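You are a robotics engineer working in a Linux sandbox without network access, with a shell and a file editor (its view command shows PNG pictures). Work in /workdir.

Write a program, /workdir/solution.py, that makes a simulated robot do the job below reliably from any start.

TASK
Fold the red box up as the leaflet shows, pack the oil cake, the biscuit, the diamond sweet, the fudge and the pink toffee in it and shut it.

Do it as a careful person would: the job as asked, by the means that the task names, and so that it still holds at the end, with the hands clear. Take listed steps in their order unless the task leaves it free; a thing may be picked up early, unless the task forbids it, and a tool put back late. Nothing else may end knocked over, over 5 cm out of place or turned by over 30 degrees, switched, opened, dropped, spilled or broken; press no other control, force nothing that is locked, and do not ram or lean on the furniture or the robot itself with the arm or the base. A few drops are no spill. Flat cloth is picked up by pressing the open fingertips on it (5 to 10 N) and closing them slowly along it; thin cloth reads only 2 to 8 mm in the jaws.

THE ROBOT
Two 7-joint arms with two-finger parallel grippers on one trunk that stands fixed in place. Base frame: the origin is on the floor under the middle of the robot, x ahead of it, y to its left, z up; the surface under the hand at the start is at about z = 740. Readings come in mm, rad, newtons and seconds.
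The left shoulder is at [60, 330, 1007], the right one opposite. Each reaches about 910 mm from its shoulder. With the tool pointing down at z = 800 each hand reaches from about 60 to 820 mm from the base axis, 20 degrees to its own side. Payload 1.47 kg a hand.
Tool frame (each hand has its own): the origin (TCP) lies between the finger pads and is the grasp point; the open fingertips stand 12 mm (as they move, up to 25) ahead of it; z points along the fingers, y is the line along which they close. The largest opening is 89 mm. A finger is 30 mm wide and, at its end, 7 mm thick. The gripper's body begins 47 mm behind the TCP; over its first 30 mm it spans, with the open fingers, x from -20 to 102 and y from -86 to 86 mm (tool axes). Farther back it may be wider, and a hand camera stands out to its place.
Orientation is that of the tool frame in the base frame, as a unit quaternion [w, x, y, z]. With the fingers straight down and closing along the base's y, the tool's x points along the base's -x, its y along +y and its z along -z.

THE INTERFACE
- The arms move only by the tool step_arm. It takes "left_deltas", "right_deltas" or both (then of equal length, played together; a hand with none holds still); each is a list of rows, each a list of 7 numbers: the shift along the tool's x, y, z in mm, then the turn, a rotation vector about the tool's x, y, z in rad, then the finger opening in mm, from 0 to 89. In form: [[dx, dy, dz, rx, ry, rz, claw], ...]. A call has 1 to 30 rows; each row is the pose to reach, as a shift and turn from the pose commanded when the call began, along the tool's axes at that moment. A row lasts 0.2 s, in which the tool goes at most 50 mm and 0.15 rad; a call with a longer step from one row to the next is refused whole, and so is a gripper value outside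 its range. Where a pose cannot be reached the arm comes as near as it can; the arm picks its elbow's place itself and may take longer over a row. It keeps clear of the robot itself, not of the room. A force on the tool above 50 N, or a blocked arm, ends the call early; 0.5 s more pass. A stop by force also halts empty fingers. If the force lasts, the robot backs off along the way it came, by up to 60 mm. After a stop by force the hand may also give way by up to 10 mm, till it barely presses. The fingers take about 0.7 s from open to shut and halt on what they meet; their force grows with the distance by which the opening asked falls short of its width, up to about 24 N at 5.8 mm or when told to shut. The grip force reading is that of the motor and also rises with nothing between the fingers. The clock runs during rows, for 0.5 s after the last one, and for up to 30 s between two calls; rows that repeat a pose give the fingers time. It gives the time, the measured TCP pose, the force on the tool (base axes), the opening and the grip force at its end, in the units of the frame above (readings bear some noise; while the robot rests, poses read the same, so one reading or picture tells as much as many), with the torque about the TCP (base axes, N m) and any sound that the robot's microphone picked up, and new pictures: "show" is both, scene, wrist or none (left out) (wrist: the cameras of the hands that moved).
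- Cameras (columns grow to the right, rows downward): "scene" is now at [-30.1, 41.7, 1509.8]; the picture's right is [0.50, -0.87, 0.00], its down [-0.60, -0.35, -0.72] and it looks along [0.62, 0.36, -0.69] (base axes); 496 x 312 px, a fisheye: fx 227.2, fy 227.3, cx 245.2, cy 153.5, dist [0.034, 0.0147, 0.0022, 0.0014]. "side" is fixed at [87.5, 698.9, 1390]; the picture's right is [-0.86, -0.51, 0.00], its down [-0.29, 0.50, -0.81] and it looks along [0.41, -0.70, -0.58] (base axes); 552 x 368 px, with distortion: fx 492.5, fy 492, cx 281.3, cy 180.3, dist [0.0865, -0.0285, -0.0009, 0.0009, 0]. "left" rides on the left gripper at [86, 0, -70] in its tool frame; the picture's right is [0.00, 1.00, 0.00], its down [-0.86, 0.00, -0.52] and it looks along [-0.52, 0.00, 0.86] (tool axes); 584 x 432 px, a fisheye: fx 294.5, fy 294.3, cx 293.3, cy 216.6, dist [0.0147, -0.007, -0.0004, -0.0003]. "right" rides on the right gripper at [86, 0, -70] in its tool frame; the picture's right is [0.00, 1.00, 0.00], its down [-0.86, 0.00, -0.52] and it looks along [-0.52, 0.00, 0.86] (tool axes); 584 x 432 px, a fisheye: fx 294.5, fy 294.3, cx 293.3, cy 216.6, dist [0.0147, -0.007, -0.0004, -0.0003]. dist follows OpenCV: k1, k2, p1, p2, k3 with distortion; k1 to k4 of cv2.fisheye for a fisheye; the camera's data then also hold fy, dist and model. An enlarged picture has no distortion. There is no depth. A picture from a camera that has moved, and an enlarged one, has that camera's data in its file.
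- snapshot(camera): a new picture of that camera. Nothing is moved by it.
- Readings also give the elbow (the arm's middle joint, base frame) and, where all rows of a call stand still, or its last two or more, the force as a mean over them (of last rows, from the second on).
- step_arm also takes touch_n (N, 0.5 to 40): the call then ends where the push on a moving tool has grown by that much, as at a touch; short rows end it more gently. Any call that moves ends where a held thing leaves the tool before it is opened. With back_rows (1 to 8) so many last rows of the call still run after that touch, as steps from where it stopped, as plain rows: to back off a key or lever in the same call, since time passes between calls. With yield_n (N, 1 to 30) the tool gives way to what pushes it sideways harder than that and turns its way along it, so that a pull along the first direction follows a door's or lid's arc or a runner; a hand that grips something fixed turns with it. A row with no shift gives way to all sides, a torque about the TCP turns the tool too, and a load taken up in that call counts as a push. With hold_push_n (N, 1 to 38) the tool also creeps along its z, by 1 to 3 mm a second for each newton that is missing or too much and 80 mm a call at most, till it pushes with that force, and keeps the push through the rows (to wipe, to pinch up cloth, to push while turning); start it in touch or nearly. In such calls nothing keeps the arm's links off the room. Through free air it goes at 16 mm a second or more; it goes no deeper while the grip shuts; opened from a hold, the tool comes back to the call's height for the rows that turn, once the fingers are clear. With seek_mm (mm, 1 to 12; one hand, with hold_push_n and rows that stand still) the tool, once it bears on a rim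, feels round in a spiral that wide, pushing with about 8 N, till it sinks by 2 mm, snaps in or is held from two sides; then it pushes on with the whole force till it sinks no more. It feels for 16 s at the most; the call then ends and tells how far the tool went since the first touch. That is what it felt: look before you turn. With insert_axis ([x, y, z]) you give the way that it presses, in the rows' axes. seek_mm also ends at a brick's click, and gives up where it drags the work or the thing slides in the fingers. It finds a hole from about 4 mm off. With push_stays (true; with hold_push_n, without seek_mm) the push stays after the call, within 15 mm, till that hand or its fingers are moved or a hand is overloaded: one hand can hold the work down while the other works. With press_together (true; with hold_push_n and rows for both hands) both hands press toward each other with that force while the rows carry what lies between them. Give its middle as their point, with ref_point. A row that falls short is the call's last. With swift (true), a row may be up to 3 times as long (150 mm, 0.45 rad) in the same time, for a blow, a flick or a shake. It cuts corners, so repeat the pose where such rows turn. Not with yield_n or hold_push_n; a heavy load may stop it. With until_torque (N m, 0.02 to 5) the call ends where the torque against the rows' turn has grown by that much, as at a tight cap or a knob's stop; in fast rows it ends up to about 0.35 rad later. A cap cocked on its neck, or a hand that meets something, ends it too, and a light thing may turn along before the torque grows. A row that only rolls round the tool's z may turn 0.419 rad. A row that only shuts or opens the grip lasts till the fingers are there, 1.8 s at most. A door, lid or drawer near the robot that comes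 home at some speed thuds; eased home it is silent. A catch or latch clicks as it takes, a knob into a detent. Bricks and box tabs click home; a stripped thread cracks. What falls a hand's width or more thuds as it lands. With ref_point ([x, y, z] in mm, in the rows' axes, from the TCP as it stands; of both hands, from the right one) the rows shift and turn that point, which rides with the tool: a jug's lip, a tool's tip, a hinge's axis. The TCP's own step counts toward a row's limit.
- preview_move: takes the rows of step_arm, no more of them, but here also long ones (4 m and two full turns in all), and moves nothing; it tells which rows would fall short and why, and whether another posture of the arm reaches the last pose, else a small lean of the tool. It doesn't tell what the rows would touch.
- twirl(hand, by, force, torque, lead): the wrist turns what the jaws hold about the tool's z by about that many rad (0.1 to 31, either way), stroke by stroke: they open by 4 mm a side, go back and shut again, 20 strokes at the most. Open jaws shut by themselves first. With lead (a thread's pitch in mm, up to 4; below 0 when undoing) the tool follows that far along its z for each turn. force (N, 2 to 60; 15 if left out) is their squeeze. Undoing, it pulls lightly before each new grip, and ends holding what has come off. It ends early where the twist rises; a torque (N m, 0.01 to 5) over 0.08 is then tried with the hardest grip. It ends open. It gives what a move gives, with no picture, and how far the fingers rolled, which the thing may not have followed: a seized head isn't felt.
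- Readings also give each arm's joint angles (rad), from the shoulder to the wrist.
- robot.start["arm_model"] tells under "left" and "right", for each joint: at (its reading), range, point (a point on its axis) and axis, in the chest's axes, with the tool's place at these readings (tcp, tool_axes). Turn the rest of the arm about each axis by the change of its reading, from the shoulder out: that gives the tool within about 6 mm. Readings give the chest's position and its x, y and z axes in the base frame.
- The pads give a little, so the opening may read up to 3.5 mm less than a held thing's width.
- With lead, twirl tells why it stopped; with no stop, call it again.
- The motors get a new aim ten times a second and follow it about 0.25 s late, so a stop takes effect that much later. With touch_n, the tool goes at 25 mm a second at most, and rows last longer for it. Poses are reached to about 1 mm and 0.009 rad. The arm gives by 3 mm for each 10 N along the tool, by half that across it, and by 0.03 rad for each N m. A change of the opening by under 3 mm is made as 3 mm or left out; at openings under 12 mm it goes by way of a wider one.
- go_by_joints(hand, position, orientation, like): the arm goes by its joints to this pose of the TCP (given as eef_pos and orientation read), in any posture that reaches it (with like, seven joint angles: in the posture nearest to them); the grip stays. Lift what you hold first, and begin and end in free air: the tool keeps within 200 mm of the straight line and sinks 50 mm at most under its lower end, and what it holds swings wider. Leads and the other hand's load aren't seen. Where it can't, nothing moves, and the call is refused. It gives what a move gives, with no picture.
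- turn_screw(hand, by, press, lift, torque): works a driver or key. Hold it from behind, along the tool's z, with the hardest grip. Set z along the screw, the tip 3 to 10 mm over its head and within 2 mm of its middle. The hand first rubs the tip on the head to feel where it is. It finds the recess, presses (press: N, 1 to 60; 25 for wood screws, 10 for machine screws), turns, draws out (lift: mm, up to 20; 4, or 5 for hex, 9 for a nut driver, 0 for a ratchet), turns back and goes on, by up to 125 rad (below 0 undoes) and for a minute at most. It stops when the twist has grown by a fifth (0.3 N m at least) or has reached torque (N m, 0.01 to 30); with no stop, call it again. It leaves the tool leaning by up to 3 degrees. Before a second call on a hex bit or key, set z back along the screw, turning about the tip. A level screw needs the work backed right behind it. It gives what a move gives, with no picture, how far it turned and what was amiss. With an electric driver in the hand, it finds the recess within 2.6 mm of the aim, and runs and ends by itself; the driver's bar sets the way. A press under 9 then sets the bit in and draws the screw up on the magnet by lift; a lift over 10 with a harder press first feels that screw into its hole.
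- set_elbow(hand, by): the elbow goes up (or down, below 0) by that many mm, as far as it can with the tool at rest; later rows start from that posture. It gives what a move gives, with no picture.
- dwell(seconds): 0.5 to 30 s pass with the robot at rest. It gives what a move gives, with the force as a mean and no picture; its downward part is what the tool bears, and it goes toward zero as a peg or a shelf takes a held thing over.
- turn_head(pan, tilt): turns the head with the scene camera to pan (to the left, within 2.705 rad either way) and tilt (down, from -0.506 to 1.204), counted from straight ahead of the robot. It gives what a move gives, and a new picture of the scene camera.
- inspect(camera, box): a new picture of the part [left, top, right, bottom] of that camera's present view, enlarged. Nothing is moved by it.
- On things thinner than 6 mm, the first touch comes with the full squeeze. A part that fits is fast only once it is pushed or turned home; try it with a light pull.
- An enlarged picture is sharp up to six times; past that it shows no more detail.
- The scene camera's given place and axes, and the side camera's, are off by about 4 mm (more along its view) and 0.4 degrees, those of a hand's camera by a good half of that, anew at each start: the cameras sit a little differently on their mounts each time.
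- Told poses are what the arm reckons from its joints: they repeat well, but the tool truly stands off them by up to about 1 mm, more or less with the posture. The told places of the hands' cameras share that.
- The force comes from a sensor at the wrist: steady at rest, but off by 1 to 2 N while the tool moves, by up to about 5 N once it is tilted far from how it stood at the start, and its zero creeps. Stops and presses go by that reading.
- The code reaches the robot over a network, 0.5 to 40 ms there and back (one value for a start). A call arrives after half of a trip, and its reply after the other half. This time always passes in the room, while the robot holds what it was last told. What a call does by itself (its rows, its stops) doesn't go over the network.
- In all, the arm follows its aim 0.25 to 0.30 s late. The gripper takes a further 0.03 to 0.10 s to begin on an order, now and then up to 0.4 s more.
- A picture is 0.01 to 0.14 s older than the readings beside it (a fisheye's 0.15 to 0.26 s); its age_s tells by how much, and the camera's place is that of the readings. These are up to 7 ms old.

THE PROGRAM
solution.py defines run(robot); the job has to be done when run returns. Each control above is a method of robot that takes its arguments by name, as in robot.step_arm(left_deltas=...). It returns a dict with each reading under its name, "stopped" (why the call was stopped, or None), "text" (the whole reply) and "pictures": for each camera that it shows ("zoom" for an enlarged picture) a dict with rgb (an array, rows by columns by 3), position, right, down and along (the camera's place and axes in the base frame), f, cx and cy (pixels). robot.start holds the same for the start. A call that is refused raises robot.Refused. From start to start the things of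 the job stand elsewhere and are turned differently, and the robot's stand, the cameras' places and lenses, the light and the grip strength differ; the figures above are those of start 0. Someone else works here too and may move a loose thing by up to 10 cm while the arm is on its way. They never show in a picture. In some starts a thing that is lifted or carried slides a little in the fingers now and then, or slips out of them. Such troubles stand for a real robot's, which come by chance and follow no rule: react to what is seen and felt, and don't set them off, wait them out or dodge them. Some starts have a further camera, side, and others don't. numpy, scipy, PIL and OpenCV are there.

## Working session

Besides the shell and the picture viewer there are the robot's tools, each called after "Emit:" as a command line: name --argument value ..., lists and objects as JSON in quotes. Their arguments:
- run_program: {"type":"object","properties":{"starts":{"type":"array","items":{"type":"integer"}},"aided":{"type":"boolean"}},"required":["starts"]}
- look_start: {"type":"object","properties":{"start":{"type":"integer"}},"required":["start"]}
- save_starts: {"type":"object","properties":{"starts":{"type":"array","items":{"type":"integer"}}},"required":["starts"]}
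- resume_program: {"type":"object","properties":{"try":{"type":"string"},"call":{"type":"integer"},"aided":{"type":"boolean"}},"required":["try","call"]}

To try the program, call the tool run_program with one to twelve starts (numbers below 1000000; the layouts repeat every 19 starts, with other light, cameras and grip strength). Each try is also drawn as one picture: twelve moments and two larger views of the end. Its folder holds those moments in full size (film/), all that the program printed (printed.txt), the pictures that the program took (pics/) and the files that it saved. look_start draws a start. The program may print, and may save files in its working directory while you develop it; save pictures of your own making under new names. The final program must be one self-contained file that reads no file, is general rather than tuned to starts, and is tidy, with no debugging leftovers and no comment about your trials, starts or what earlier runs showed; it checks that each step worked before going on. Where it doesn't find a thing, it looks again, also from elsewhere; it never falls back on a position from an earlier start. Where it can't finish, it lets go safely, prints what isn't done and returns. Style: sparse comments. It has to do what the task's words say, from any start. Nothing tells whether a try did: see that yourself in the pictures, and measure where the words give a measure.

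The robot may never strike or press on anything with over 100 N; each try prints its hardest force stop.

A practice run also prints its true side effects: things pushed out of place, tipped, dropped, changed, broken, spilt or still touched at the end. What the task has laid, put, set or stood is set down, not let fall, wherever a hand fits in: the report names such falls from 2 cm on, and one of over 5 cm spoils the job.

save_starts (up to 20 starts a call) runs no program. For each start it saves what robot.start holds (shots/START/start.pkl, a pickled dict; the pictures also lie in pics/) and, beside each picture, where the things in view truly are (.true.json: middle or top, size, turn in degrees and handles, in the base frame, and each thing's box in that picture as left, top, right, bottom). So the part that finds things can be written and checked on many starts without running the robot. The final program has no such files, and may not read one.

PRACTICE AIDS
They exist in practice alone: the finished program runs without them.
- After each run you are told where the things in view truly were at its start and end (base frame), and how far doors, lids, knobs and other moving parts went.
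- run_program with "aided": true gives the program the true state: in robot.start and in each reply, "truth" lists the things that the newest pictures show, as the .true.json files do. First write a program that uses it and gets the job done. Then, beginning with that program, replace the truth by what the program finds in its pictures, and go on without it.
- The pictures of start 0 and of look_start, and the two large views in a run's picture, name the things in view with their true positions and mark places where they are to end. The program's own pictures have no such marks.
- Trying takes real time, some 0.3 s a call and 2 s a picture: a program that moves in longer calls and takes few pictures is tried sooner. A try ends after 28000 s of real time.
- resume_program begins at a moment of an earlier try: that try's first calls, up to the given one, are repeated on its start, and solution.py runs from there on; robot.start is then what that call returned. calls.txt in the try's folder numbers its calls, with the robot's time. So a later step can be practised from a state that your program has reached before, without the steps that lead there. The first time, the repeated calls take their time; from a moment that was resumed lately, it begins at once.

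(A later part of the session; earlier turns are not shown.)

```bash
cd /workdir && ls && cat dev/lib.py && cat dev/moves.py && cat dev/job.py && cat dev/e10.py && cat mk.sh last.sh
```

```text
__pycache__
dev
geo.py
last.sh
mk.sh
pics
runs
sheet.py
shots
solution.py
start0
util.py
v
import numpy as np, cv2, pickle, time, re
from scipy.spatial.transform import Rotation as Ro
np.set_printoptions(suppress=True, linewidth=200, precision=2)
D = np.array([[-1, 0, 0], [0, 1, 0], [0, 0, -1.]])
def rx(a): return Ro.from_euler('x', a, degrees=True).as_matrix()
def ry(a): return Ro.from_euler('y', a, degrees=True).as_matrix()
def rz(a): return Ro.from_euler('z', a, degrees=True).as_matrix()
def V(*a): return np.array(a, float)
_log = open('log.txt', 'w')
def print(*a):
    _log.write(' '.join(str(x) for x in a) + '\n'); _log.flush()
def short(n): return ''.join(w[0] for w in n.split()[2:]).upper()
class Bot:
    def __init__(s, robot):
        s.rb = robot; s.r = robot.start; s.cmd = {}; s.g = {}; s.n = 0; s.T = {}
        for h in ('left', 'right'):
            s.sync(h); s.g[h] = min(89, s.r[h + '_gripper_width'])
        s.note(s.r)
    def note(s, r):
        if 'left_eef_pos' in r: s.r = r
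        for t in r.get('truth') or []: s.T[t['name']] = t
        s.seen = [t['name'] for t in r.get('truth') or []]
        return r
    def call(s, name, **k):
        s.n += 1
        return s.note(getattr(s.rb, name)(**k))
    def pose(s, h):
        q = s.r[h + '_orientation']
        return np.array(s.r[h + '_eef_pos'], float), Ro.from_quat([q[1], q[2], q[3], q[0]]).as_matrix()
    def sync(s, h): s.cmd[h] = s.pose(h)
    def F(s, h): return np.array(s.r.get(h + '_mean force', s.r[h + '_force']))
    def rows(s, h, path):
        p0, R0 = s.cmd[h]
        return [[float(v) for v in np.r_[R0.T @ (p - p0), Ro.from_matrix(R0.T @ R).as_rotvec(), g]] for p, R, g in path]
    def line(s, a, b, step=35, turn=0.12, n=None):
        w = Ro.from_matrix(a[1].T @ b[1]).as_rotvec()
        n = n or int(max(np.linalg.norm(b[0] - a[0]) / step, np.linalg.norm(w) / turn)) + 1
        return [(a[0] + (b[0] - a[0]) * t, a[1] @ Ro.from_rotvec(w * t).as_matrix(), b[2]) for t in np.arange(1, n + 1) / n]
    def play(s, paths, show='none', **k):
        n = max(len(p) for p in paths.values())
        paths = {h: list(p) + [p[-1]] * (n - len(p)) for h, p in paths.items()}
        m = -(-n // 30); size = -(-n // m)
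        for i in range(0, n, size):
            part = {h: p[i:i + size] for h, p in paths.items()}
            kw = {h + '_deltas': s.rows(h, p) for h, p in part.items()}
            if show != 'none' and i + size >= n: kw['show'] = show
            r = s.call('step_arm', **kw, **k)
            row = re.search(r'in row (\d+)', r['stopped'] or '')
            for h, p in part.items():
                if row and "on the row's line" in r['stopped']:
                    j = int(row.group(1)) - 1; pts = [s.cmd[h]] + [x[:2] for x in p]; m = s.pose(h)[0]; best = None
                    for a, c in zip(pts[max(0, j - 3):j + 1], pts[max(0, j - 3) + 1:j + 2]):
                        d = c[0] - a[0]; t = np.clip((m - a[0]) @ d / (d @ d + 1e-9), 0, 1); x = a[0] + t * d
                        if best is None or np.linalg.norm(x - m) < best[0]:
                            best = (np.linalg.norm(x - m), x, a[1] @ Ro.from_rotvec(t * Ro.from_matrix(a[1].T @ c[1]).as_rotvec()).as_matrix())
                    s.cmd[h] = best[1:]; s.g[h] = p[j][2]
                    continue
                s.cmd[h] = p[-1][:2]; s.g[h] = p[-1][2]
                if r['stopped'] or 'hold_push_n' in k: s.sync(h)
            if r['stopped'] and 'left the tool' in r['stopped']:
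                j = i + int(row.group(1)) - 1 if row else i + size - 1; print('    (left the tool)')
                for h in ('left', 'right'): s.sync(h)
                return s.play({h: s.line(s.cmd[h], p[min(j, n - 1)]) + p[j + 1:] for h, p in paths.items()}, show, **k)
            if r['stopped']:
                if 'changed by as much' not in r['stopped']: print('   ', r['stopped'][:300])
                break
        return r
    def go(s, h, p=None, R=None, g=None, step=35, turn=0.12, hold=0, **k):
        b = (s.cmd[h][0] if p is None else np.array(p, float), s.cmd[h][1] if R is None else R, s.g[h] if g is None else g)
        path = s.line(s.cmd[h], b, step, turn)
        return s.play({h: path + [path[-1]] * hold}, **k)
    def say(s, tag='', hs=('left', 'right')):
        print(f"[{s.n}] t={s.r['time']} {tag}", *[f"| {h[0]} e={(s.pose(h)[0]-s.cmd[h][0]).round(1)} F={s.F(h).round(1)} w={s.r[h+'_gripper_width']}" for h in hs], *[l for l in s.r['text'].split('\n') if 'sound' in l or 'click' in l or 'hear' in l])
    def angles(s):
        b = s.T.get('red box', {})
        print('      box', b.get('centre'), b.get('yaw'), b.get('tilt'), ' '.join(f"{short(n)}={s.T[n]['now']:.0f}" for n in sorted(s.seen) if 'now' in s.T[n]))
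def project(c, P):
    P = np.asarray(P, float); Q = (P - c['position']) @ np.array([c['right'], c['down'], c['along']]).T
    x, y, z = Q[..., 0], Q[..., 1], Q[..., 2]
    if c.get('model') == 'fisheye':
        r = np.hypot(x, y) + 1e-9; t = np.arctan2(r, z); k = c['dist']
        td = t * (1 + k[0] * t**2 + k[1] * t**4 + k[2] * t**6 + k[3] * t**8); u = x / r * td; v = y / r * td
    else:
        u = x / z; v = y / z
        if 'dist' in c:
            k1, k2, p1, p2, k3 = c['dist']; r2 = u * u + v * v; g = 1 + k1 * r2 + k2 * r2**2 + k3 * r2**3
            u, v = u * g + 2 * p1 * u * v + p2 * (r2 + 2 * u * u), v * g + p1 * (r2 + 2 * v * v) + 2 * p2 * u * v
    return np.stack([c['f'] * u + c['cx'], c.get('fy', c['f']) * v + c['cy']], -1)
def zoom(b, cam, P, half):
    c = b.rb.start['pictures'].get(cam)
    if cam in ('left', 'right'):
        p, R = b.pose(cam); c = dict(c, position=p + R @ V(86, 0, -70), right=R @ V(0, 1, 0), down=R @ V(-.857, 0, -.516), along=R @ V(-.516, 0, .857))
    elif cam == 'scene' and hasattr(b, 'scene'): c = b.scene
    u, v = project(c, P)
    return b.call('inspect', camera=cam, box=[int(u - half), int(v - half), int(u + half), int(v + half)])
def hat(w): return np.array([[0, -w[2], w[1]], [w[2], 0, -w[0]], [-w[1], w[0], 0]])
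class Kin:
    def __init__(s, start, h):
        m = start['arm_model'][h]; s.h = h
        s.at = np.array(m['at']); s.lim = np.array(m['range']); s.pt = np.array(m['point']); s.ax = np.array(m['axis'])
        s.ax = s.ax / np.linalg.norm(s.ax, axis=1)[:, None]
        s.tcp = np.array(m['tcp']); s.R = np.array(m['tool_axes']).T; s.c = np.array(start['chest position'])
        s.K = [hat(a) for a in s.ax]; s.K2 = [k @ k for k in s.K]
    def fk(s, q):
        R = np.eye(3); t = s.c.copy(); P = []; A = []
        for i, d in enumerate(q - s.at):
            P.append(R @ s.pt[i] + t); A.append(R @ s.ax[i])
            R = R @ (np.eye(3) + np.sin(d) * s.K[i] + (1 - np.cos(d)) * s.K2[i]); t = P[-1] - R @ s.pt[i]
        return R @ s.tcp + t, R @ s.R, np.array(P), np.array(A)
    def ik(s, p, R, q, rest=None, n=60):
        q = np.array(q, float); rest = q.copy() if rest is None else rest
        for k in range(n):
            p1, R1, P, A = s.fk(q)
            e = np.r_[(p - p1) / 300, Ro.from_matrix(R @ R1.T).as_rotvec()]
            J = np.vstack([np.cross(A, p1 - P).T / 300, A.T])
            Ji = J.T @ np.linalg.inv(J @ J.T + 1e-3 * np.eye(6))
            d = Ji @ e
            if k < n - 10: d += (np.eye(7) - Ji @ J) @ ((rest - q) * V(1, 0, 1, 0, .3, 0, 0)) * 0.3
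            q = q + d / max(1, np.abs(d).max() / 0.4)
            q[6] = (q[6] + np.pi) % (2 * np.pi) - np.pi
            q[:6] = np.clip(q[:6], s.lim[:6, 0], s.lim[:6, 1])
        return q, np.linalg.norm(e)
    def posture(s, p, R, swing=0.0):
        sg = 1 if s.h == 'right' else -1
        w = p - 245 * R[:, 2] - s.c - s.pt[0]
        az = np.arctan2(w[1], w[0]) * sg
        q0 = V(az - swing, 0.3, swing, 1.9, 0, 1.3, 0)
        return s.ik(p, R, q0)
def quat(R):
    q = Ro.from_matrix(R).as_quat(); return [float(q[3]), float(q[0]), float(q[1]), float(q[2])]
def jump(b, h, p, R, swing=0.0):
    q, e = Kin(b.rb.start, h).posture(p, R, swing)
    r = b.call('go_by_joints', hand=h, position=[float(v) for v in p], orientation=quat(R), like=[float(v) for v in q])
    b.sync(h); print('jump', h, q, round(e, 3), '->', r[h + '_joint angles'], r['time'], r['stopped'])
    return r
def reach(g): return float(np.interp(g, [0, 15, 30, 50, 70, 89], [24.7, 25.1, 25.0, 22.8, 18.8, 12.2]))
T0 = np.array([[0, 1, 0], [1, 0, 0], [0, 0, -1.]])
FLIP = rz(180)
def finger(x, z, tilt, g, u=0., y=0.):
    """Pose that puts the fingertips' point u (along the closing line) at (x, y, z); the tool leans toward +x."""
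    R = ry(tilt) @ T0
    return V(x, y, z) - R @ V(0, u, reach(g)), R, g
def turned(path, az, flip=False, at=(0, 0, 0)):
    Q = rz(az)
    return [(Q @ p + at, Q @ R @ FLIP if flip else Q @ R, g) for p, R, g in path]
def holder(e, x, y, z, g, lean=25):
    R = rz(90 - 90 * e) @ rx(-lean) @ T0
    return V(x, y, z + 3) - R @ V(15, 0, reach(g)), R, g
def polar(hx, rho, th, off=0., hz=1.5):
    t = np.radians(th)
    return hx + rho * np.cos(t) + off * np.sin(t), hz + rho * np.sin(t) - off * np.cos(t)
def lift_path(hx, w, bite, top, n, grow=0.):
    e = hx + w; pad = lambda x, z, t=4: finger(x, z, t, 34, 17)
    P = [pad(e + 7, 3), pad(e + 6, 0), pad(e + 4, 0), pad(e + 1, 0), pad(e - bite * .3, 0), pad(e - bite * .7, 0), pad(e - bite, 0), pad(e - bite, 0)]
    for a in np.linspace(0, top, n + 1)[1:]:
        t = np.radians(a); r = w - bite - grow * a / top
        P.append(pad(hx + r * np.cos(t) - 2 * np.sin(t), (r + 3) * np.sin(t), np.interp(a, [15, 70], [4, 22])))
    return P + [pad(*polar(hx, w - 3, top - 8), 22), pad(*polar(hx, w + 8, top - 22), 24), pad(*polar(hx, w + 20, top - 38), 27)]
def crease_path(hx, rho, peak, y=0., tilt=30):
    A = [(18, 14), (30, 14), (45, 13), (60, 11.5), (75, 8), (90, 4), (105, 0), (120, -2), (135, -4), (150, -6), (180, -9)]
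    off = lambda a: np.interp(a, *zip(*A))
    P = [finger(hx + rho + 36, 16, tilt, 0, y=y), finger(hx + rho + 20, 7, tilt, 0, y=y), finger(hx + rho + 10, 7, tilt, 0, y=y)]
    P += [finger(*polar(hx, rho, a, off(a)), np.interp(a, [60, 140], [tilt, 42]), 0, y=y) for a in np.r_[np.linspace(40, peak - 8, 11), peak - 3, peak, peak, peak]]
    return P
def ear_path(gap, z=28):
    g = 56; P = []
    at = lambda x, y, h=z, g=g: finger(81.5 + x, h, 0, g, -g / 2, 78 + y)
    P += [at(19, 44, 62), at(19, 44, 40), at(19, 44)]
    for a in np.arange(10, 136, 12.5):
        s, c = np.sin(np.radians(a)), np.cos(np.radians(a))
        k = np.interp(a, [0, 70, 100], [13, 13, 0]); r = np.interp(a, [0, 70, 100], [32, 48, 42])
        P.append(at(-r * s + 1.5 * c + k, r * c + 1.5 * s + 15))
    P += [at(-27, -21, z, 42), at(-22, -24.5, z, 30)] + [at(1.5 - gap, -27, z, gap)] * 4
    return P + [at(-30, -20, z, 44), at(-36, -14, z + 14, 56), at(-36, -14, 66, 56)]
def roll_path():
    P = [finger(205, 14, 25, 0), finger(190, 8, 25, 0), finger(178, 9, 25, 0)]
    P += [finger(*polar(81.5, 88, a, o), 25, 0) for a, o in ((22, 14), (36, 13), (50, 12), (64, 10), (78, 8), (90, 5), (100, 2))]
    I = lambda x, z, t, g: finger(x, z, t, g, -g / 2)
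    P += [I(60, 82, 25, 25), I(51, 74, 25, 50), I(44, 64, 22, 68), I(40, 54, 20, 68), I(38, 47, 16, 60), I(38, 42, 12, 48), I(40, 34, 9, 42), I(45, 26, 6, 36), I(52, 20, 3, 29), I(61, 16, 0, 21), I(68, 14, 0, 13)]
    return P + [finger(78.1, 14, 0, 0)] * 4
class Job(Bot):
    def locate(s):
        s.call('snapshot', camera='side')
        t = s.T['red box']; s.c = V(*t['centre'][:2], 740); s.Rb = rz(t['yaw']); s.angles()
    def W(s, path): return [(s.c + s.Rb @ p, s.Rb @ R, g) for p, R, g in path]
    def dense(s, paths):
        out = {h: [] for h in paths}; n = max(len(p) for p in paths.values()); last = dict(s.cmd)
        for i in range(n):
            nxt = {h: p[min(i, len(p) - 1)] for h, p in paths.items()}
            m = max(len(s.line(last[h], nxt[h], 45, .14)) for h in paths)
            for h in paths: out[h] += s.line(last[h], nxt[h], n=m); last[h] = nxt[h]
        return out
    def do(s, tag='', **paths):
        P = s.dense({h: s.W(p) for h, p in paths.items()})
        r = s.play(P)
        if tag: s.say(f"{tag} ({max(len(p) for p in P.values())})"); s.angles()
        return r
    def local(s, h, u=0):
        p, R = s.pose(h); return (s.Rb.T @ (p + R @ V(0, u, reach(s.g[h])) - s.c)).round(1)
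    def jumpto(s, h, pose):
        p, R, g = s.W([pose])[0]; jump(s, h, p, R)
def up(pose, dz): return (pose[0] + V(0, 0, dz),) + pose[1:]
def pressing(H, n, d=14, tail=2):
    return [up(H, -d * .4), up(H, -d * .8)] + [up(H, -d)] * (n - 2 - tail) + [up(H, -d * .5), up(H, -1)][-tail:] * (tail > 0)
def park(b, left=None, right=None):
    """Both hands high and apart; left and right are the azimuths of their cameras in the box frame."""
    P = {}
    for h, az, y in (('left', left, -150), ('right', right, 150)):
        p, R = b.cmd[h]; p = b.Rb.T @ (p - b.c); R = b.Rb.T @ R
        now = np.degrees(np.arctan2(R[1, 0], R[0, 0])); now = (now - 30) % 360 + 30 if h == 'left' else now
        az = now if az is None else az
        P[h] = [(V(p[0], p[1] + np.sign(y) * 20, max(p[2], 110)), R, b.g[h]), (V(0, y, 140), rz(now - 90) @ T0, b.g[h])]
        P[h] += [(V(0, y, 140), rz(a - 90) @ T0, b.g[h]) for a in np.linspace(now, az, 4)[1:]]
    b.do(**P)
def feel(b, h, L, sink=1.2):
    """Finds the table under the path's first pose and returns the path at that height."""
    p, R, g = b.W([up(L[0], -8)])[0]
    b.go(h, p, R, g, step=3, touch_n=2)
    dz = b.pose(h)[0][2] - b.W([L[1]])[0][0][2]; print('table', h, round(dz, 1), b.F(h))
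    return [up(P, dz - sink) for P in L]
def side(b, sx, peak=160):
    w, h = ('left', 'right') if sx > 0 else ('right', 'left')
    H = holder(sx, -20 * sx, 0, 0, 0); T = lambda P: turned(P, 90 - 90 * sx, sx < 0)
    L = T(lift_path(81.5, 50, 8, 70, 14)); C = T(crease_path(81.5, 36, peak, -15))
    b.do(**{h: [up(H, 60), up(H, 4)], w: [up(L[0], 90), up(L[0], 4)]}); L = feel(b, w, L)
    b.do('lift', **{w: L, h: pressing(H, len(L))})
    if b.T['red box ' + ('right' if sx > 0 else 'left') + ' side']['now'] < 20: raise SystemExit
    b.do('crease', **{w: C, h: pressing(H, len(C), tail=0)}); print(b.local(w))
    b.do('off', **{w: T([finger(*polar(81.5, 40, a, 12), 35, 0, y=-15) for a in (140, 115, 90, 75)] + [finger(125, 90, 20, 0)]), h: [up(H, 3), up(H, 30)]})
def ear(b, sx, e, gap=20):
    w, h = ('right', 'left') if e > 0 else ('left', 'right'); H = holder(-e, -20 * sx, -30 * e, 0, 50)
    M = np.diag([sx, e, 1.]); P = [(M @ p, R, g) for p, R, g in ear_path(gap)]
    b.do(**{w: [up(P[0], 25), P[0]], h: [up(H, 70 if b.cmd[h][0][2] > 800 else 6), up(H, 4)]})
    b.do('ear', **{w: P[1:-3], h: pressing(H, len(P) - 4, 11, tail=0)})
    b.do('off', **{w: P[-3:] + [up(P[-1], 20)], h: [up(H, 0), up(H, 6)]})
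def front(b):
    H = holder(1, 0, 35, 0, 50); T = lambda P: turned(P, -90, True)
    L = T(lift_path(81.5, 104.5, 4.5, 60, 12, 5)); C = T(roll_path())
    b.do(right=[up(H, 70), up(H, 4)], left=[up(L[0], 90), up(L[0], 4)]); L = feel(b, 'left', L)
    b.do('lift', left=L, right=pressing(H, len(L), 11))
    if b.T['red box front wall']['now'] < 5: raise SystemExit
    b.do('roll', left=C[:10], right=pressing(H, 10, 11, tail=0))
    b.do('roll', left=C[10:15], right=pressing(H, 5, 11, tail=0))
    b.do('roll', left=C[15:], right=pressing(H, len(C) - 15, 11, tail=0))
    b.do('off', left=T([finger(70, 16, 0, 40)] * 2 + [finger(70, 90, 0, 40)]), right=[up(H, 3), up(H, 70)])
def run(robot):
    b = Job(robot); b.locate()
    if b.r['time'] < 1: b.jumpto('right', finger(0, 190, 0, 0, y=170)); b.jumpto('left', finger(0, 190, 0, 0, y=-170))
    side(b, 1); park(b, left=270); b.locate()
    side(b, -1); park(b); b.locate()
    for sx in (-1, 1): ear(b, sx, 1)
    park(b, left=90); b.locate()
    for sx in (-1, 1): ear(b, sx, -1)
    park(b, left=180); b.locate()
    front(b); park(b); b.locate()
#!/bin/bash
cat dev/lib.py "$@" > solution.py; python3 -m py_compile solution.py
#!/bin/bash
R=$(ls -dt runs/* | head -1); date; echo $R; cat $R/printed.txt $(find $R -name log.txt)
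```

```bash
cd /workdir && cat geo.py && cat sheet.py util.py && cat dev/e14.py && ls runs
```

```text
import numpy as np, cv2
from scipy.spatial import cKDTree
from scipy.spatial.transform import Rotation as Ro
def rx(a): return Ro.from_euler('x', a, degrees=True).as_matrix()
def ry(a): return Ro.from_euler('y', a, degrees=True).as_matrix()
def rz(a): return Ro.from_euler('z', a, degrees=True).as_matrix()
def V(*a): return np.array(a, float)
def reach(g): return float(np.interp(g, [0, 15, 30, 50, 70, 89], [24.7, 25.1, 25.0, 22.8, 18.8, 12.2]))
def boxpts(x0,x1,y0,y1,z0,z1,s=2.5):
    ax=[np.linspace(a,b,max(2,int(abs(b-a)/s)+1)) for a,b in ((x0,x1),(y0,y1),(z0,z1))]
    G=np.stack(np.meshgrid(*ax,indexing='ij'),-1); m=np.ones(G.shape[:3],bool); m[1:-1,1:-1,1:-1]=False
    return G[m]
def rod(a,b,r,hx,s=2.5):
    out=[]
    for t in np.linspace(0,1,int(np.linalg.norm(np.subtract(b,a))/s)+2):
        c=np.add(a,t*np.subtract(b,a))
        for an in np.arange(8)*np.pi/4:
            for x in np.linspace(-hx,hx,5): out.append((x,c[0]+r*np.cos(an),c[1]+r*np.sin(an)))
    return np.array(out)
_c={}
def gripper(g):
    g=round(g)
    if g in _c: return _c[g]
    r=reach(g); h=g/2; P={}
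    ky=np.interp(g,[0,50,89],[46,68,80]); kz=np.interp(g,[0,50,89],[-42,-50,-65])
    f=np.vstack([boxpts(-15,15,h,h+7,r-8,r,1.5),boxpts(-15,15,h,h+13,r-37,r-8,1.5)])
    k=np.vstack([rod((h+10,r-43),(h+10,r-40),6,13),rod((h+10,r-43),(ky,kz),6,7),rod((ky,kz),(35,-80),6,7),rod((h+10,r-43),(20,-52),5,13)])
    P['f+']=f; P['f-']=f*V(1,-1,1); P['k+']=k; P['k-']=k*V(1,-1,1)
    P['body']=np.vstack([boxpts(-24,24,-51,51,-80,-46,4),boxpts(-32,32,-51,51,-120,-80,4),boxpts(-38,38,-45,45,-250,-120,5),boxpts(-56,-33,-17,17,-118,-80,4)])
    P['cam']=np.vstack([boxpts(72,108,-18,18,-98,-62,4),boxpts(36,80,-6,6,-125,-90,4)])
    _c[g]=P; return P
def place(p,R,g): return {k:v@R.T+p for k,v in gripper(g).items()}
def dist(A,B,lim=25):
    out={}
    for kb,vb in B.items():
        t=cKDTree(vb)
        for ka,va in A.items():
            d=t.query(va,distance_upper_bound=lim)[0].min()
            if d<lim: out[ka+'/'+kb]=round(float(d),1)
    return out
POLY={'base':[(-81.5,-81.5),(81.5,-81.5),(81.5,81.5),(-81.5,81.5)],
 'RS':[(81.5,-78.5),(131.5,-78.5),(131.5,78.5),(81.5,78.5)],
 'RBE':[(85.5,78),(130,78),(130,115),(121,136),(85.5,136)],
 'BW':[(-81.5,81.5),(81.5,81.5),(81.5,131.5),(-81.5,131.5)],
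 'L':[(-77,131.5),(77,131.5),(77,285),(-77,285)],
 'RW':[(77,137),(100,150),(118,183),(118,261),(77,277)],
 'TF':[(-71,285),(71,285),(60,326),(-60,326)],
 'FW':[(-81.5,-81.5),(81.5,-81.5),(81.5,-131.2),(-81.5,-131.2)],
 'WT':[(-79,-131.2),(79,-131.2),(79,-138),(-79,-138)],
 'IW':[(-79,-138),(79,-138),(76,-186),(-76,-186)]}
POLY['RFE']=[(x,-y) for x,y in POLY['RBE']]
for a,b in (('LS','RS'),('LBE','RBE'),('LFE','RFE'),('LW','RW')): POLY[a]=[(-x,y) for x,y in POLY[b]]
HINGE={'RS':('base',(81.5,0),(0,-1)),'LS':('base',(-81.5,0),(0,1)),'RBE':('RS',(0,78),(1,0)),'LBE':('LS',(0,78),(1,0)),'RFE':('RS',(0,-78),(-1,0)),'LFE':('LS',(0,-78),(-1,0)),
 'BW':('base',(0,81.5),(1,0)),'L':('BW',(0,131.5),(1,0)),'TF':('L',(0,285),(1,0)),'RW':('L',(77,0),(0,-1)),'LW':('L',(-77,0),(0,1)),
 'FW':('base',(0,-81.5),(-1,0)),'WT':('FW',(0,-131.2),(-1,0)),'IW':('WT',(0,-138),(-1,0))}
def frame(n,A):
    if n=='base': return np.eye(3),np.zeros(3)
    par,pt,ax=HINGE[n]; R0,t0=frame(par,A); pt=V(*pt,1.5); R=Ro.from_rotvec(V(*ax,0)*np.radians(A.get(n,0))).as_matrix()
    return R0@R,R0@(pt-R@pt)+t0
_p={}
def panels(A):
    out={}
    for n,poly in POLY.items():
        if n not in _p:
            q=np.array(poly,np.float32); lo,hi=q.min(0),q.max(0)
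            G=np.stack(np.meshgrid(np.linspace(lo[0],hi[0],int((hi[0]-lo[0])/2)+1),np.linspace(lo[1],hi[1],int((hi[1]-lo[1])/2)+1)),-1).reshape(-1,2)
            G=G[[cv2.pointPolygonTest(q,(float(a),float(b)),False)>=0 for a,b in G]]
            _p[n]=np.vstack([np.c_[G,0*G[:,0]],np.c_[G,0*G[:,0]+3]])
        R,t=frame(n,A); out[n]=_p[n]@R.T+t
    return out
def low(G): return min((v[:,2].min().round(1),k) for k,v in G.items())
def draw(scenes,views=('xz',),s=1.5,lim=((-200,200),(-220,200),(-10,260)),cols=3,path='v/b.png'):
    ims=[]
    for sc in scenes:
        for vw in views:
            i,j=['xyz'.index(c) for c in vw]; W=int((lim[i][1]-lim[i][0])*s); H=int((lim[j][1]-lim[j][0])*s); im=np.full((H,W,3),255,np.uint8)
            if j==2: im[int(lim[2][1]*s):]=200
            for G,col in zip(sc,((40,40,220),(200,100,0),(0,150,0))):
                for v in G.values():
                    u=((v[:,i]-lim[i][0])*s).astype(int); w=((lim[j][1]-v[:,j])*s).astype(int); m=(u>=0)&(u<W)&(w>=0)&(w<H); im[w[m],u[m]]=col
            im[0]=0; im[:,0]=0; ims.append(im)
    H=max(i.shape[0] for i in ims); W=max(i.shape[1] for i in ims); ims=[np.pad(i,((0,H-i.shape[0]),(0,W-i.shape[1]),(0,0))) for i in ims]
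    while len(ims)%cols: ims.append(ims[0]*0)
    cv2.imwrite(path,np.vstack([np.hstack(ims[k:k+cols]) for k in range(0,len(ims),cols)]))
import sys, glob, cv2, numpy as np, os
# sheet.py RUN cols size pattern...
run=sys.argv[1]
if run=='last': run=sorted(glob.glob('runs/*'),key=os.path.getmtime)[-1]
elif not os.path.isdir(run): run=glob.glob(f'runs/{run}*')[0]
cols=int(sys.argv[2]); W=int(sys.argv[3])
fs=[]
for p in sys.argv[4:]: fs+=glob.glob(f'{run}/pics/{p}.png')+glob.glob(f'{run}/{p}.png')
fs=sorted(set(f for f in fs if '/000_' not in f and 'film.png' not in f))
ims=[cv2.imread(f) for f in fs]
H=int(max(W*i.shape[0]/i.shape[1] for i in ims))
out=[]
for f,i in zip(fs,ims):
    i=cv2.resize(i,(W,int(W*i.shape[0]/i.shape[1])),interpolation=cv2.INTER_AREA); o=np.zeros((H,W,3),np.uint8); o[:i.shape[0]]=i
    cv2.putText(o,os.path.basename(f)[:-4],(3,16),0,0.55,(0,255,0),2); out.append(o)
while len(out)%cols: out.append(out[0]*0)
cv2.imwrite('v/a.png',np.vstack([np.hstack(out[i:i+cols]) for i in range(0,len(out),cols)])); print(run,len(fs))
import numpy as np, cv2, json
def load(path):
    d=json.load(open(path+'.json')); d['rgb']=cv2.imread(path+'.png')[:,:,::-1].copy()
    for k in ('position','right','down','along'): d[k]=np.array(d[k],float)
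    return d
def project(c,P):
    P=np.asarray(P,float); Q=(P-c['position'])@np.array([c['right'],c['down'],c['along']]).T
    x,y,z=Q[...,0],Q[...,1],Q[...,2]
    if c.get('model')=='fisheye':
        r=np.hypot(x,y)+1e-9; t=np.arctan2(r,z); k=c['dist']
        td=t*(1+k[0]*t**2+k[1]*t**4+k[2]*t**6+k[3]*t**8); u=x/r*td; v=y/r*td
    else:
        u=x/z; v=y/z
        if 'dist' in c:
            k1,k2,p1,p2,k3=c['dist']; r2=u*u+v*v; g=1+k1*r2+k2*r2**2+k3*r2**3
            u,v=u*g+2*p1*u*v+p2*(r2+2*u*u), v*g+p1*(r2+2*v*v)+2*p2*u*v
    return np.stack([c['f']*u+c['cx'],c.get('fy',c['f'])*v+c['cy']],-1)
def ortho(c,ctr,yaw,xr,yr,s=3,z=742):
    xs=np.arange(xr[0],xr[1],1/s); ys=np.arange(yr[1],yr[0],-1/s)
    X,Y=np.meshgrid(xs,ys); a=np.radians(yaw)
    P=np.stack([ctr[0]+X*np.cos(a)-Y*np.sin(a),ctr[1]+X*np.sin(a)+Y*np.cos(a),X*0+z],-1)
    uv=project(c,P).astype(np.float32)
    return cv2.remap(c['rgb'],uv[...,0],uv[...,1],cv2.INTER_CUBIC)
def run(robot):
    b = Job(robot); b.locate(); out = []
    def probe(h, H):
        b.do(**{h: [up(H, 60), up(H, 5), up(H, 5)]})
        p, R, g = b.W([H])[0]
        for d in ((0, 0, -8), (-4, 0, -13), (-4, 3, -13), (-1, -3, -13)):
            b.play({h: [(p + V(*d) * t, R, g) for t in (.5, 1, 1, 1, 1, 1)]})
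            out.append(dict(h=h, q=np.array(b.r[h + '_joint angles']), F=b.F(h), M=np.array(b.r[h + '_wrist_torque']), cmd=b.cmd[h], pose=b.pose(h), g=g))
            b.say(str(d), [h]); b.play({h: [(p + V(0, 0, 3), R, g)] * 2})
        b.do(**{h: [up(H, 90)]})
    for H in (holder(1, 0, 0, 0, 0), holder(1, 70, 200, 0, 50), finger(-110, 3, 4, 0), finger(-45, 3, -35, 0), finger(100, 3, 0, 0, y=110)): probe('right', H)
    b.do(right=[finger(0, 190, 0, 0, y=220)])
    for H in (finger(110, 3, 4, 0), finger(45, 3, 35, 0), finger(-100, 3, 0, 0, y=-110)): probe('left', H)
    park(b, left=270)
    for H in (holder(-1, 0, 0, 0, 0), holder(-1, 60, 100, 0, 50)):
        b.do(right=[finger(0, 190, 0, 0, y=300)]); probe('left', H)
    pickle.dump(out, open('stiff.pkl', 'wb'))
002_start0
003_start0
004_start1
005_start1
006_start1
007_start1
008_start1
009_start1
010_start1
011_start1
012_start1
013_start1
014_start1
015_start1
016_start0
017_start14
018_start14
019_start14
020_start14
021_start14
022_start14
023_start14
024_start14
```

View /workdir/start0/pics/000_scene.png

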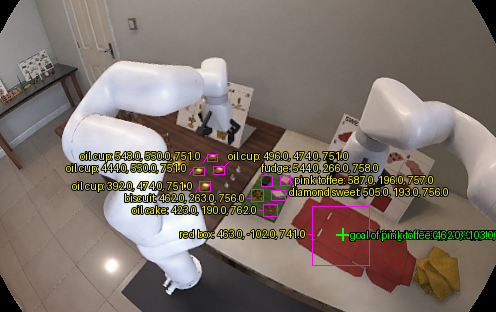

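```bash
cd /workdir && ls v runs/021_start14 runs/015_start1 && cat runs/021_start14/log.txt 2>/dev/null; find runs/021_start14 runs/015_start1 runs/022_start14 runs/023_start14 -name log.txt | xargs tail -n 40; ls dev
```

```text
runs/015_start1:
calls.txt
film
film.png
log.txt
pics
printed.txt
solution.py

runs/021_start14:
calls.txt
film
film.png
log.txt
pics
printed.txt
solution.py

v:
a.png
all_left.png
all_right.png
all_scene.png
all_side.png
b.png
      box [522.0, -128.0, 741.0] 170.0 0 BW=-0 FW=-0 IW=0 LFE=-0 LS=-0 RBE=0 RFE=-0 RS=-0 WT=-0
jump right [ 0.08 -0.1  -0.    2.19  0.    1.05  1.83] 0.0 -> [0.035, -0.101, 0.044, 2.189, 0.003, 1.058, 1.819] 5.8 None
jump left [ 0.53  0.35 -0.    1.63  0.    1.17 -1.21] 0.0 -> [0.529, 0.349, 0.005, 1.625, -0.002, 1.166, -1.211] 8.1 None
[5] t=15.9 lift (25) | l e=[-0.1  0.   0. ] F=[0.4 0.2 0.4] w=33.7 | r e=[ 1.6 -0.   0.8] F=[ 0.7 -0.1  0.8] w=0.0
      box [524.0, -128.0, 741.0] 170.0 0 BW=-0 FW=0 LBE=0 LFE=0 LS=0 RBE=0 RFE=0 RS=0 WT=-0
==> runs/021_start14/log.txt <==
      box [522.0, -128.0, 741.0] 170.0 0 BW=-0 FW=-0 IW=0 LFE=-0 LS=-0 RBE=0 RFE=-0 RS=-0 WT=-0
jump right [ 0.08 -0.1  -0.    2.19  0.    1.05  1.83] 0.0 -> [0.035, -0.101, 0.044, 2.189, 0.003, 1.058, 1.819] 5.8 None
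jump left [ 0.53  0.35 -0.    1.63  0.    1.17 -1.21] 0.0 -> [0.529, 0.349, 0.005, 1.625, -0.002, 1.166, -1.211] 8.1 None
[5] t=15.9 lift (25) | l e=[-0.1  0.   0. ] F=[0.4 0.2 0.4] w=33.7 | r e=[ 1.6 -0.   0.8] F=[ 0.7 -0.1  0.8] w=0.0
      box [524.0, -128.0, 741.0] 170.0 0 BW=-0 FW=0 LBE=0 LFE=0 LS=0 RBE=0 RFE=0 RS=0 WT=-0

==> runs/015_start1/log.txt <==
[3] t=15.2 touch | r e=[-0.1  0.4 -0. ] F=[0.1 0.2 0.5] w=33.5
z0 1.0139668722063107
[4] t=21.0 lift | l e=[-0.5 -0.7  1.8] F=[-1.2 -0.2  4.2] w=69.8 | r e=[ 0.2 -0.2 -0.7] F=[ 0.3  0.3 -0.4] w=33.5
      box [466.0, -104.0, 741.0] -91.0 0 BW=0 FW=0 LBE=0 LFE=0 LS=0 RBE=0 RFE=0 RS=23 WT=-0
[5] t=30.1 grip | l e=[-1.3 -1.3 -0.1] F=[-0.3  0.   0.2] w=69.8 | r e=[0.9 0.7 1.5] F=[ 0.4 -1.1  2.7] w=3.2
      box [467.0, -103.0, 741.0] -91.0 0 BW=0 FW=0 LBE=0 LFE=0 LS=0 RBE=0 RFE=0 RS=69 WT=-0
      box [466.0, -102.0, 741.0] -91.0 0 BW=0 FW=0 IW=-0 LS=0 RBE=0 RFE=0 RLW=0 RS=68 WT=-0
[10] t=35.5 top 90 | r e=[0.5 0.9 1.2] F=[-0.1  0.3  2.7] w=4.0
[0.12, -0.03, 0.01]
      box [466.0, -102.0, 741.0] -91.0 0 BW=0 FW=0 IW=-0 LS=0 RBE=0 RFE=0 RLW=0 RS=87 WT=-0
      box [465.0, -103.0, 741.0] -91.0 0 BW=0 FW=0 IW=-0 LS=0 RBE=0 RFE=0 RLW=0 RS=51 WT=-0
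      box [465.0, -103.0, 741.0] -91.0 0 BW=0 FW=0 IW=-0 LS=0 RBE=0 RFE=0 RLW=0 RS=43 WT=-0
[14] t=43.5 top 110 | r e=[0.7 1.4 1.7] F=[-0.7  0.   4.6] w=2.9
[0.03, -0.25, -0.02]
      box [465.0, -104.0, 741.0] -91.0 0 BW=0 FW=0 IW=-0 LBE=0 LS=0 RBE=0 RFE=0 RS=110 WT=-0
      box [465.0, -104.0, 741.0] -91.0 0 BW=0 FW=0 IW=-0 LS=0 RBE=0 RFE=0 RLW=0 RS=72 WT=-0
      box [465.0, -101.0, 742.0] -91.0 0 BW=-0 FW=0 IW=-0 LS=0 RBE=0 RFE=0 RLW=0 RS=56 WT=-0
[18] t=51.8 top 125 | r e=[0.6 0.6 2.5] F=[-0.5 -0.   5.6] w=2.9
[-0.03, 0.05, -0.02]
      box [465.0, -105.0, 741.0] -91.0 0 BW=0 FW=0 IW=-0 LBE=0 LS=0 RBE=0 RFE=0 RS=125 WT=-0
      box [464.0, -103.0, 741.0] -91.0 0 BW=0 FW=0 IW=-0 LS=0 RBE=0 RFE=0 RLW=0 RS=87 WT=-0
      box [465.0, -98.0, 741.0] -91.0 0 BW=-0 FW=0 IW=-0 LS=0 RBE=0 RFE=0 RLW=0 RS=67 WT=-0
[22] t=60.0 top 140 | r e=[0.5 0.6 1.5] F=[-0.5 -0.2  5.8] w=3.2
[0.11, -0.04, -0.1]
      box [464.0, -104.0, 741.0] -92.0 0 BW=0 FW=-0 IW=-0 LBE=0 LS=0 RBE=-5 RFE=-5 RS=139 WT=0
      box [464.0, -104.0, 741.0] -91.0 0 BW=0 FW=0 IW=-0 LBE=0 LS=0 RBE=-1 RFE=-1 RS=102 WT=0
      box [464.0, -94.0, 741.0] -92.0 0 BW=0 FW=0 IW=-0 LS=0 RBE=-1 RFE=-1 RLW=0 RS=78 WT=0
[26] t=67.6 top 140 | r e=[0.3 0.5 0.6] F=[ 0.2 -0.3  2.6] w=3.2
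[0.19, 0.08, 0.0]
      box [463.0, -103.0, 741.0] -91.0 0 BW=0 FW=0 IW=0 LBE=0 LS=0 RBE=-5 RFE=-5 RS=139 WT=0
      box [462.0, -104.0, 742.0] -91.0 0 BW=0 FW=0 IW=0 LBE=0 LS=0 RBE=-1 RFE=-1 RS=102 WT=0
      box [463.0, -97.0, 741.0] -92.0 0 BW=-0 FW=0 IW=-0 LS=0 RBE=-1 RFE=-1 RLW=0 RS=82 WT=0
      box [462.0, -97.0, 741.0] -92.0 0 BW=0 FW=-0 IW=-0 LS=0 RBE=-1 RFE=-1 RS=76 WT=0

==> runs/022_start14/log.txt <==
      box [522.0, -128.0, 741.0] 170.0 0 BW=-0 FW=-0 IW=0 LFE=-0 LLW=0 L=0 RBE=0 RLW=0 WT=-0
table left 0.4 [ 0.3 -0.1  0.8]
[4] t=17.7 lift (25) | l e=[-0.7 -0.6 -0.5] F=[0.1 0.4 0.2] w=33.7 | r e=[2.4 0.2 0.8] F=[ 1.  -0.1  2.9] w=0.0
      box [524.0, -128.0, 741.0] 170.0 0 BW=0 FW=0 LBE=0 LFE=0 LS=0 RBE=0 RFE=0 RS=0 WT=-0

==> runs/023_start14/log.txt <==
      box [522.0, -128.0, 741.0] 170.0 0 BW=-0 FW=-0 IW=0 LFE=-0 LLW=0 L=0 RBE=0 RLW=0 WT=-0
table left 0.4 [ 0.3 -0.1  0.8]
[4] t=13.6 n=4 (5) | l e=[-0.3 -0.3  0.8] F=[-0.8  0.5  1.8] w=33.7 | r e=[ 3.6  0.5 13.3] F=[-7.9 -2.3 24.6] w=0.0
      box [524.0, -128.0, 741.0] 170.0 0 BW=0 FW=0 LBE=0 LFE=0 LS=0 RBE=0 RFE=0 RS=0 WT=-0
   tip [132.8   0.4   0. ] cmd [132.5   0.   -0.8] hold [-23.7 -14.7   8.6] [0.022, -0.644, 0.764, -0.027]
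      box [523.0, -128.0, 741.0] 170.0 0 BW=0 FW=0 LBE=0 LFE=0 LS=0 RBE=0 RFE=0 RS=0 WT=-0
[7] t=16.6 n=6 (7) | l e=[-2.2 -0.3  0.8] F=[-3.6  1.8  3.6] w=34.3 | r e=[ 3.9  0.5 13.1] F=[-6.9 -1.9 24.1] w=0.0
      box [526.0, -127.0, 741.0] 170.0 0 BW=0 FW=0 LBE=0 LFE=0 LS=0 RBE=0 RFE=0 RS=0 WT=-0
   tip [128.2   0.7   0.1] cmd [125.9   0.   -0.8] hold [-24.  -14.7   8.4] [0.021, -0.643, 0.765, -0.025]
      box [526.0, -128.0, 741.0] 170.0 0 BW=0 FW=0 LBE=0 LFE=0 LS=0 RBE=0 RFE=0 RS=1 WT=-0
[10] t=20.0 n=8 (9) | l e=[-2.9 -0.1  0.9] F=[-4.8  1.7  3.9] w=34.3 | r e=[ 5.4  0.9 13.2] F=[-5.1 -1.3 22.2] w=0.0
      box [531.0, -127.0, 741.0] 170.0 0 BW=0 FW=0 LBE=0 LFE=0 LS=0 RBE=0 RFE=0 RS=0 WT=-0
   tip [126.5   0.6   0.2] cmd [123.5   0.   -0.8] hold [-25.5 -15.4   8.5] [0.02, -0.642, 0.766, -0.024]
      box [531.0, -127.0, 741.0] 170.0 0 BW=0 FW=0 LBE=0 LFE=0 LS=0 RBE=0 RFE=0 RS=1 WT=-0
[14] t=23.6 n=9 (10) | l e=[-2.8 -0.1 -1.7] F=[-3.2  0.2 -0.7] w=34.3 | r e=[ 5.5  0.5 13.1] F=[-5.2 -1.5 22.2] w=0.0
      box [536.0, -126.0, 741.0] 170.0 0 BW=0 FW=0 LBE=0 LFE=0 LS=0 RBE=0 RFE=0 RS=2 WT=-0
   tip [126.1   0.6   1.5] cmd [123.2   0.    3.1] hold [-25.6 -15.    8.4] [0.02, -0.642, 0.766, -0.024]
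      box [537.0, -126.0, 741.0] 170.0 0 BW=0 FW=0 LBE=0 LFE=0 LS=0 RBE=0 RFE=0 RS=1 WT=-0
[17] t=27.6 n=11 (12) | l e=[-0.4 -0.5  0.1] F=[0.  0.1 0.1] w=33.7 | r e=[ 5.3  1.  13.1] F=[-5.  -1.2 21.9] w=0.0
      box [543.0, -125.0, 741.0] 170.0 0 BW=0 FW=0 LBE=0 LFE=0 LS=0 RBE=0 RFE=0 RS=1 WT=-0
   tip [121.9   0.6  10.9] cmd [121.6   0.   10.9] hold [-25.4 -15.5   8.4] [0.021, -0.643, 0.765, -0.027]
      box [542.0, -126.0, 741.0] 170.0 0 BW=0 FW=0 LBE=0 LFE=0 LS=0 RBE=0 RFE=-0 RS=1 WT=-0
e1.py
e10.py
e11.py
e12.py
e13.py
e14.py
e2.py
e3.py
e4.py
e5.py
e6.py
e7.py
e8.py
e8b.py
e9.py
job.py
lib.py
moves.py
```

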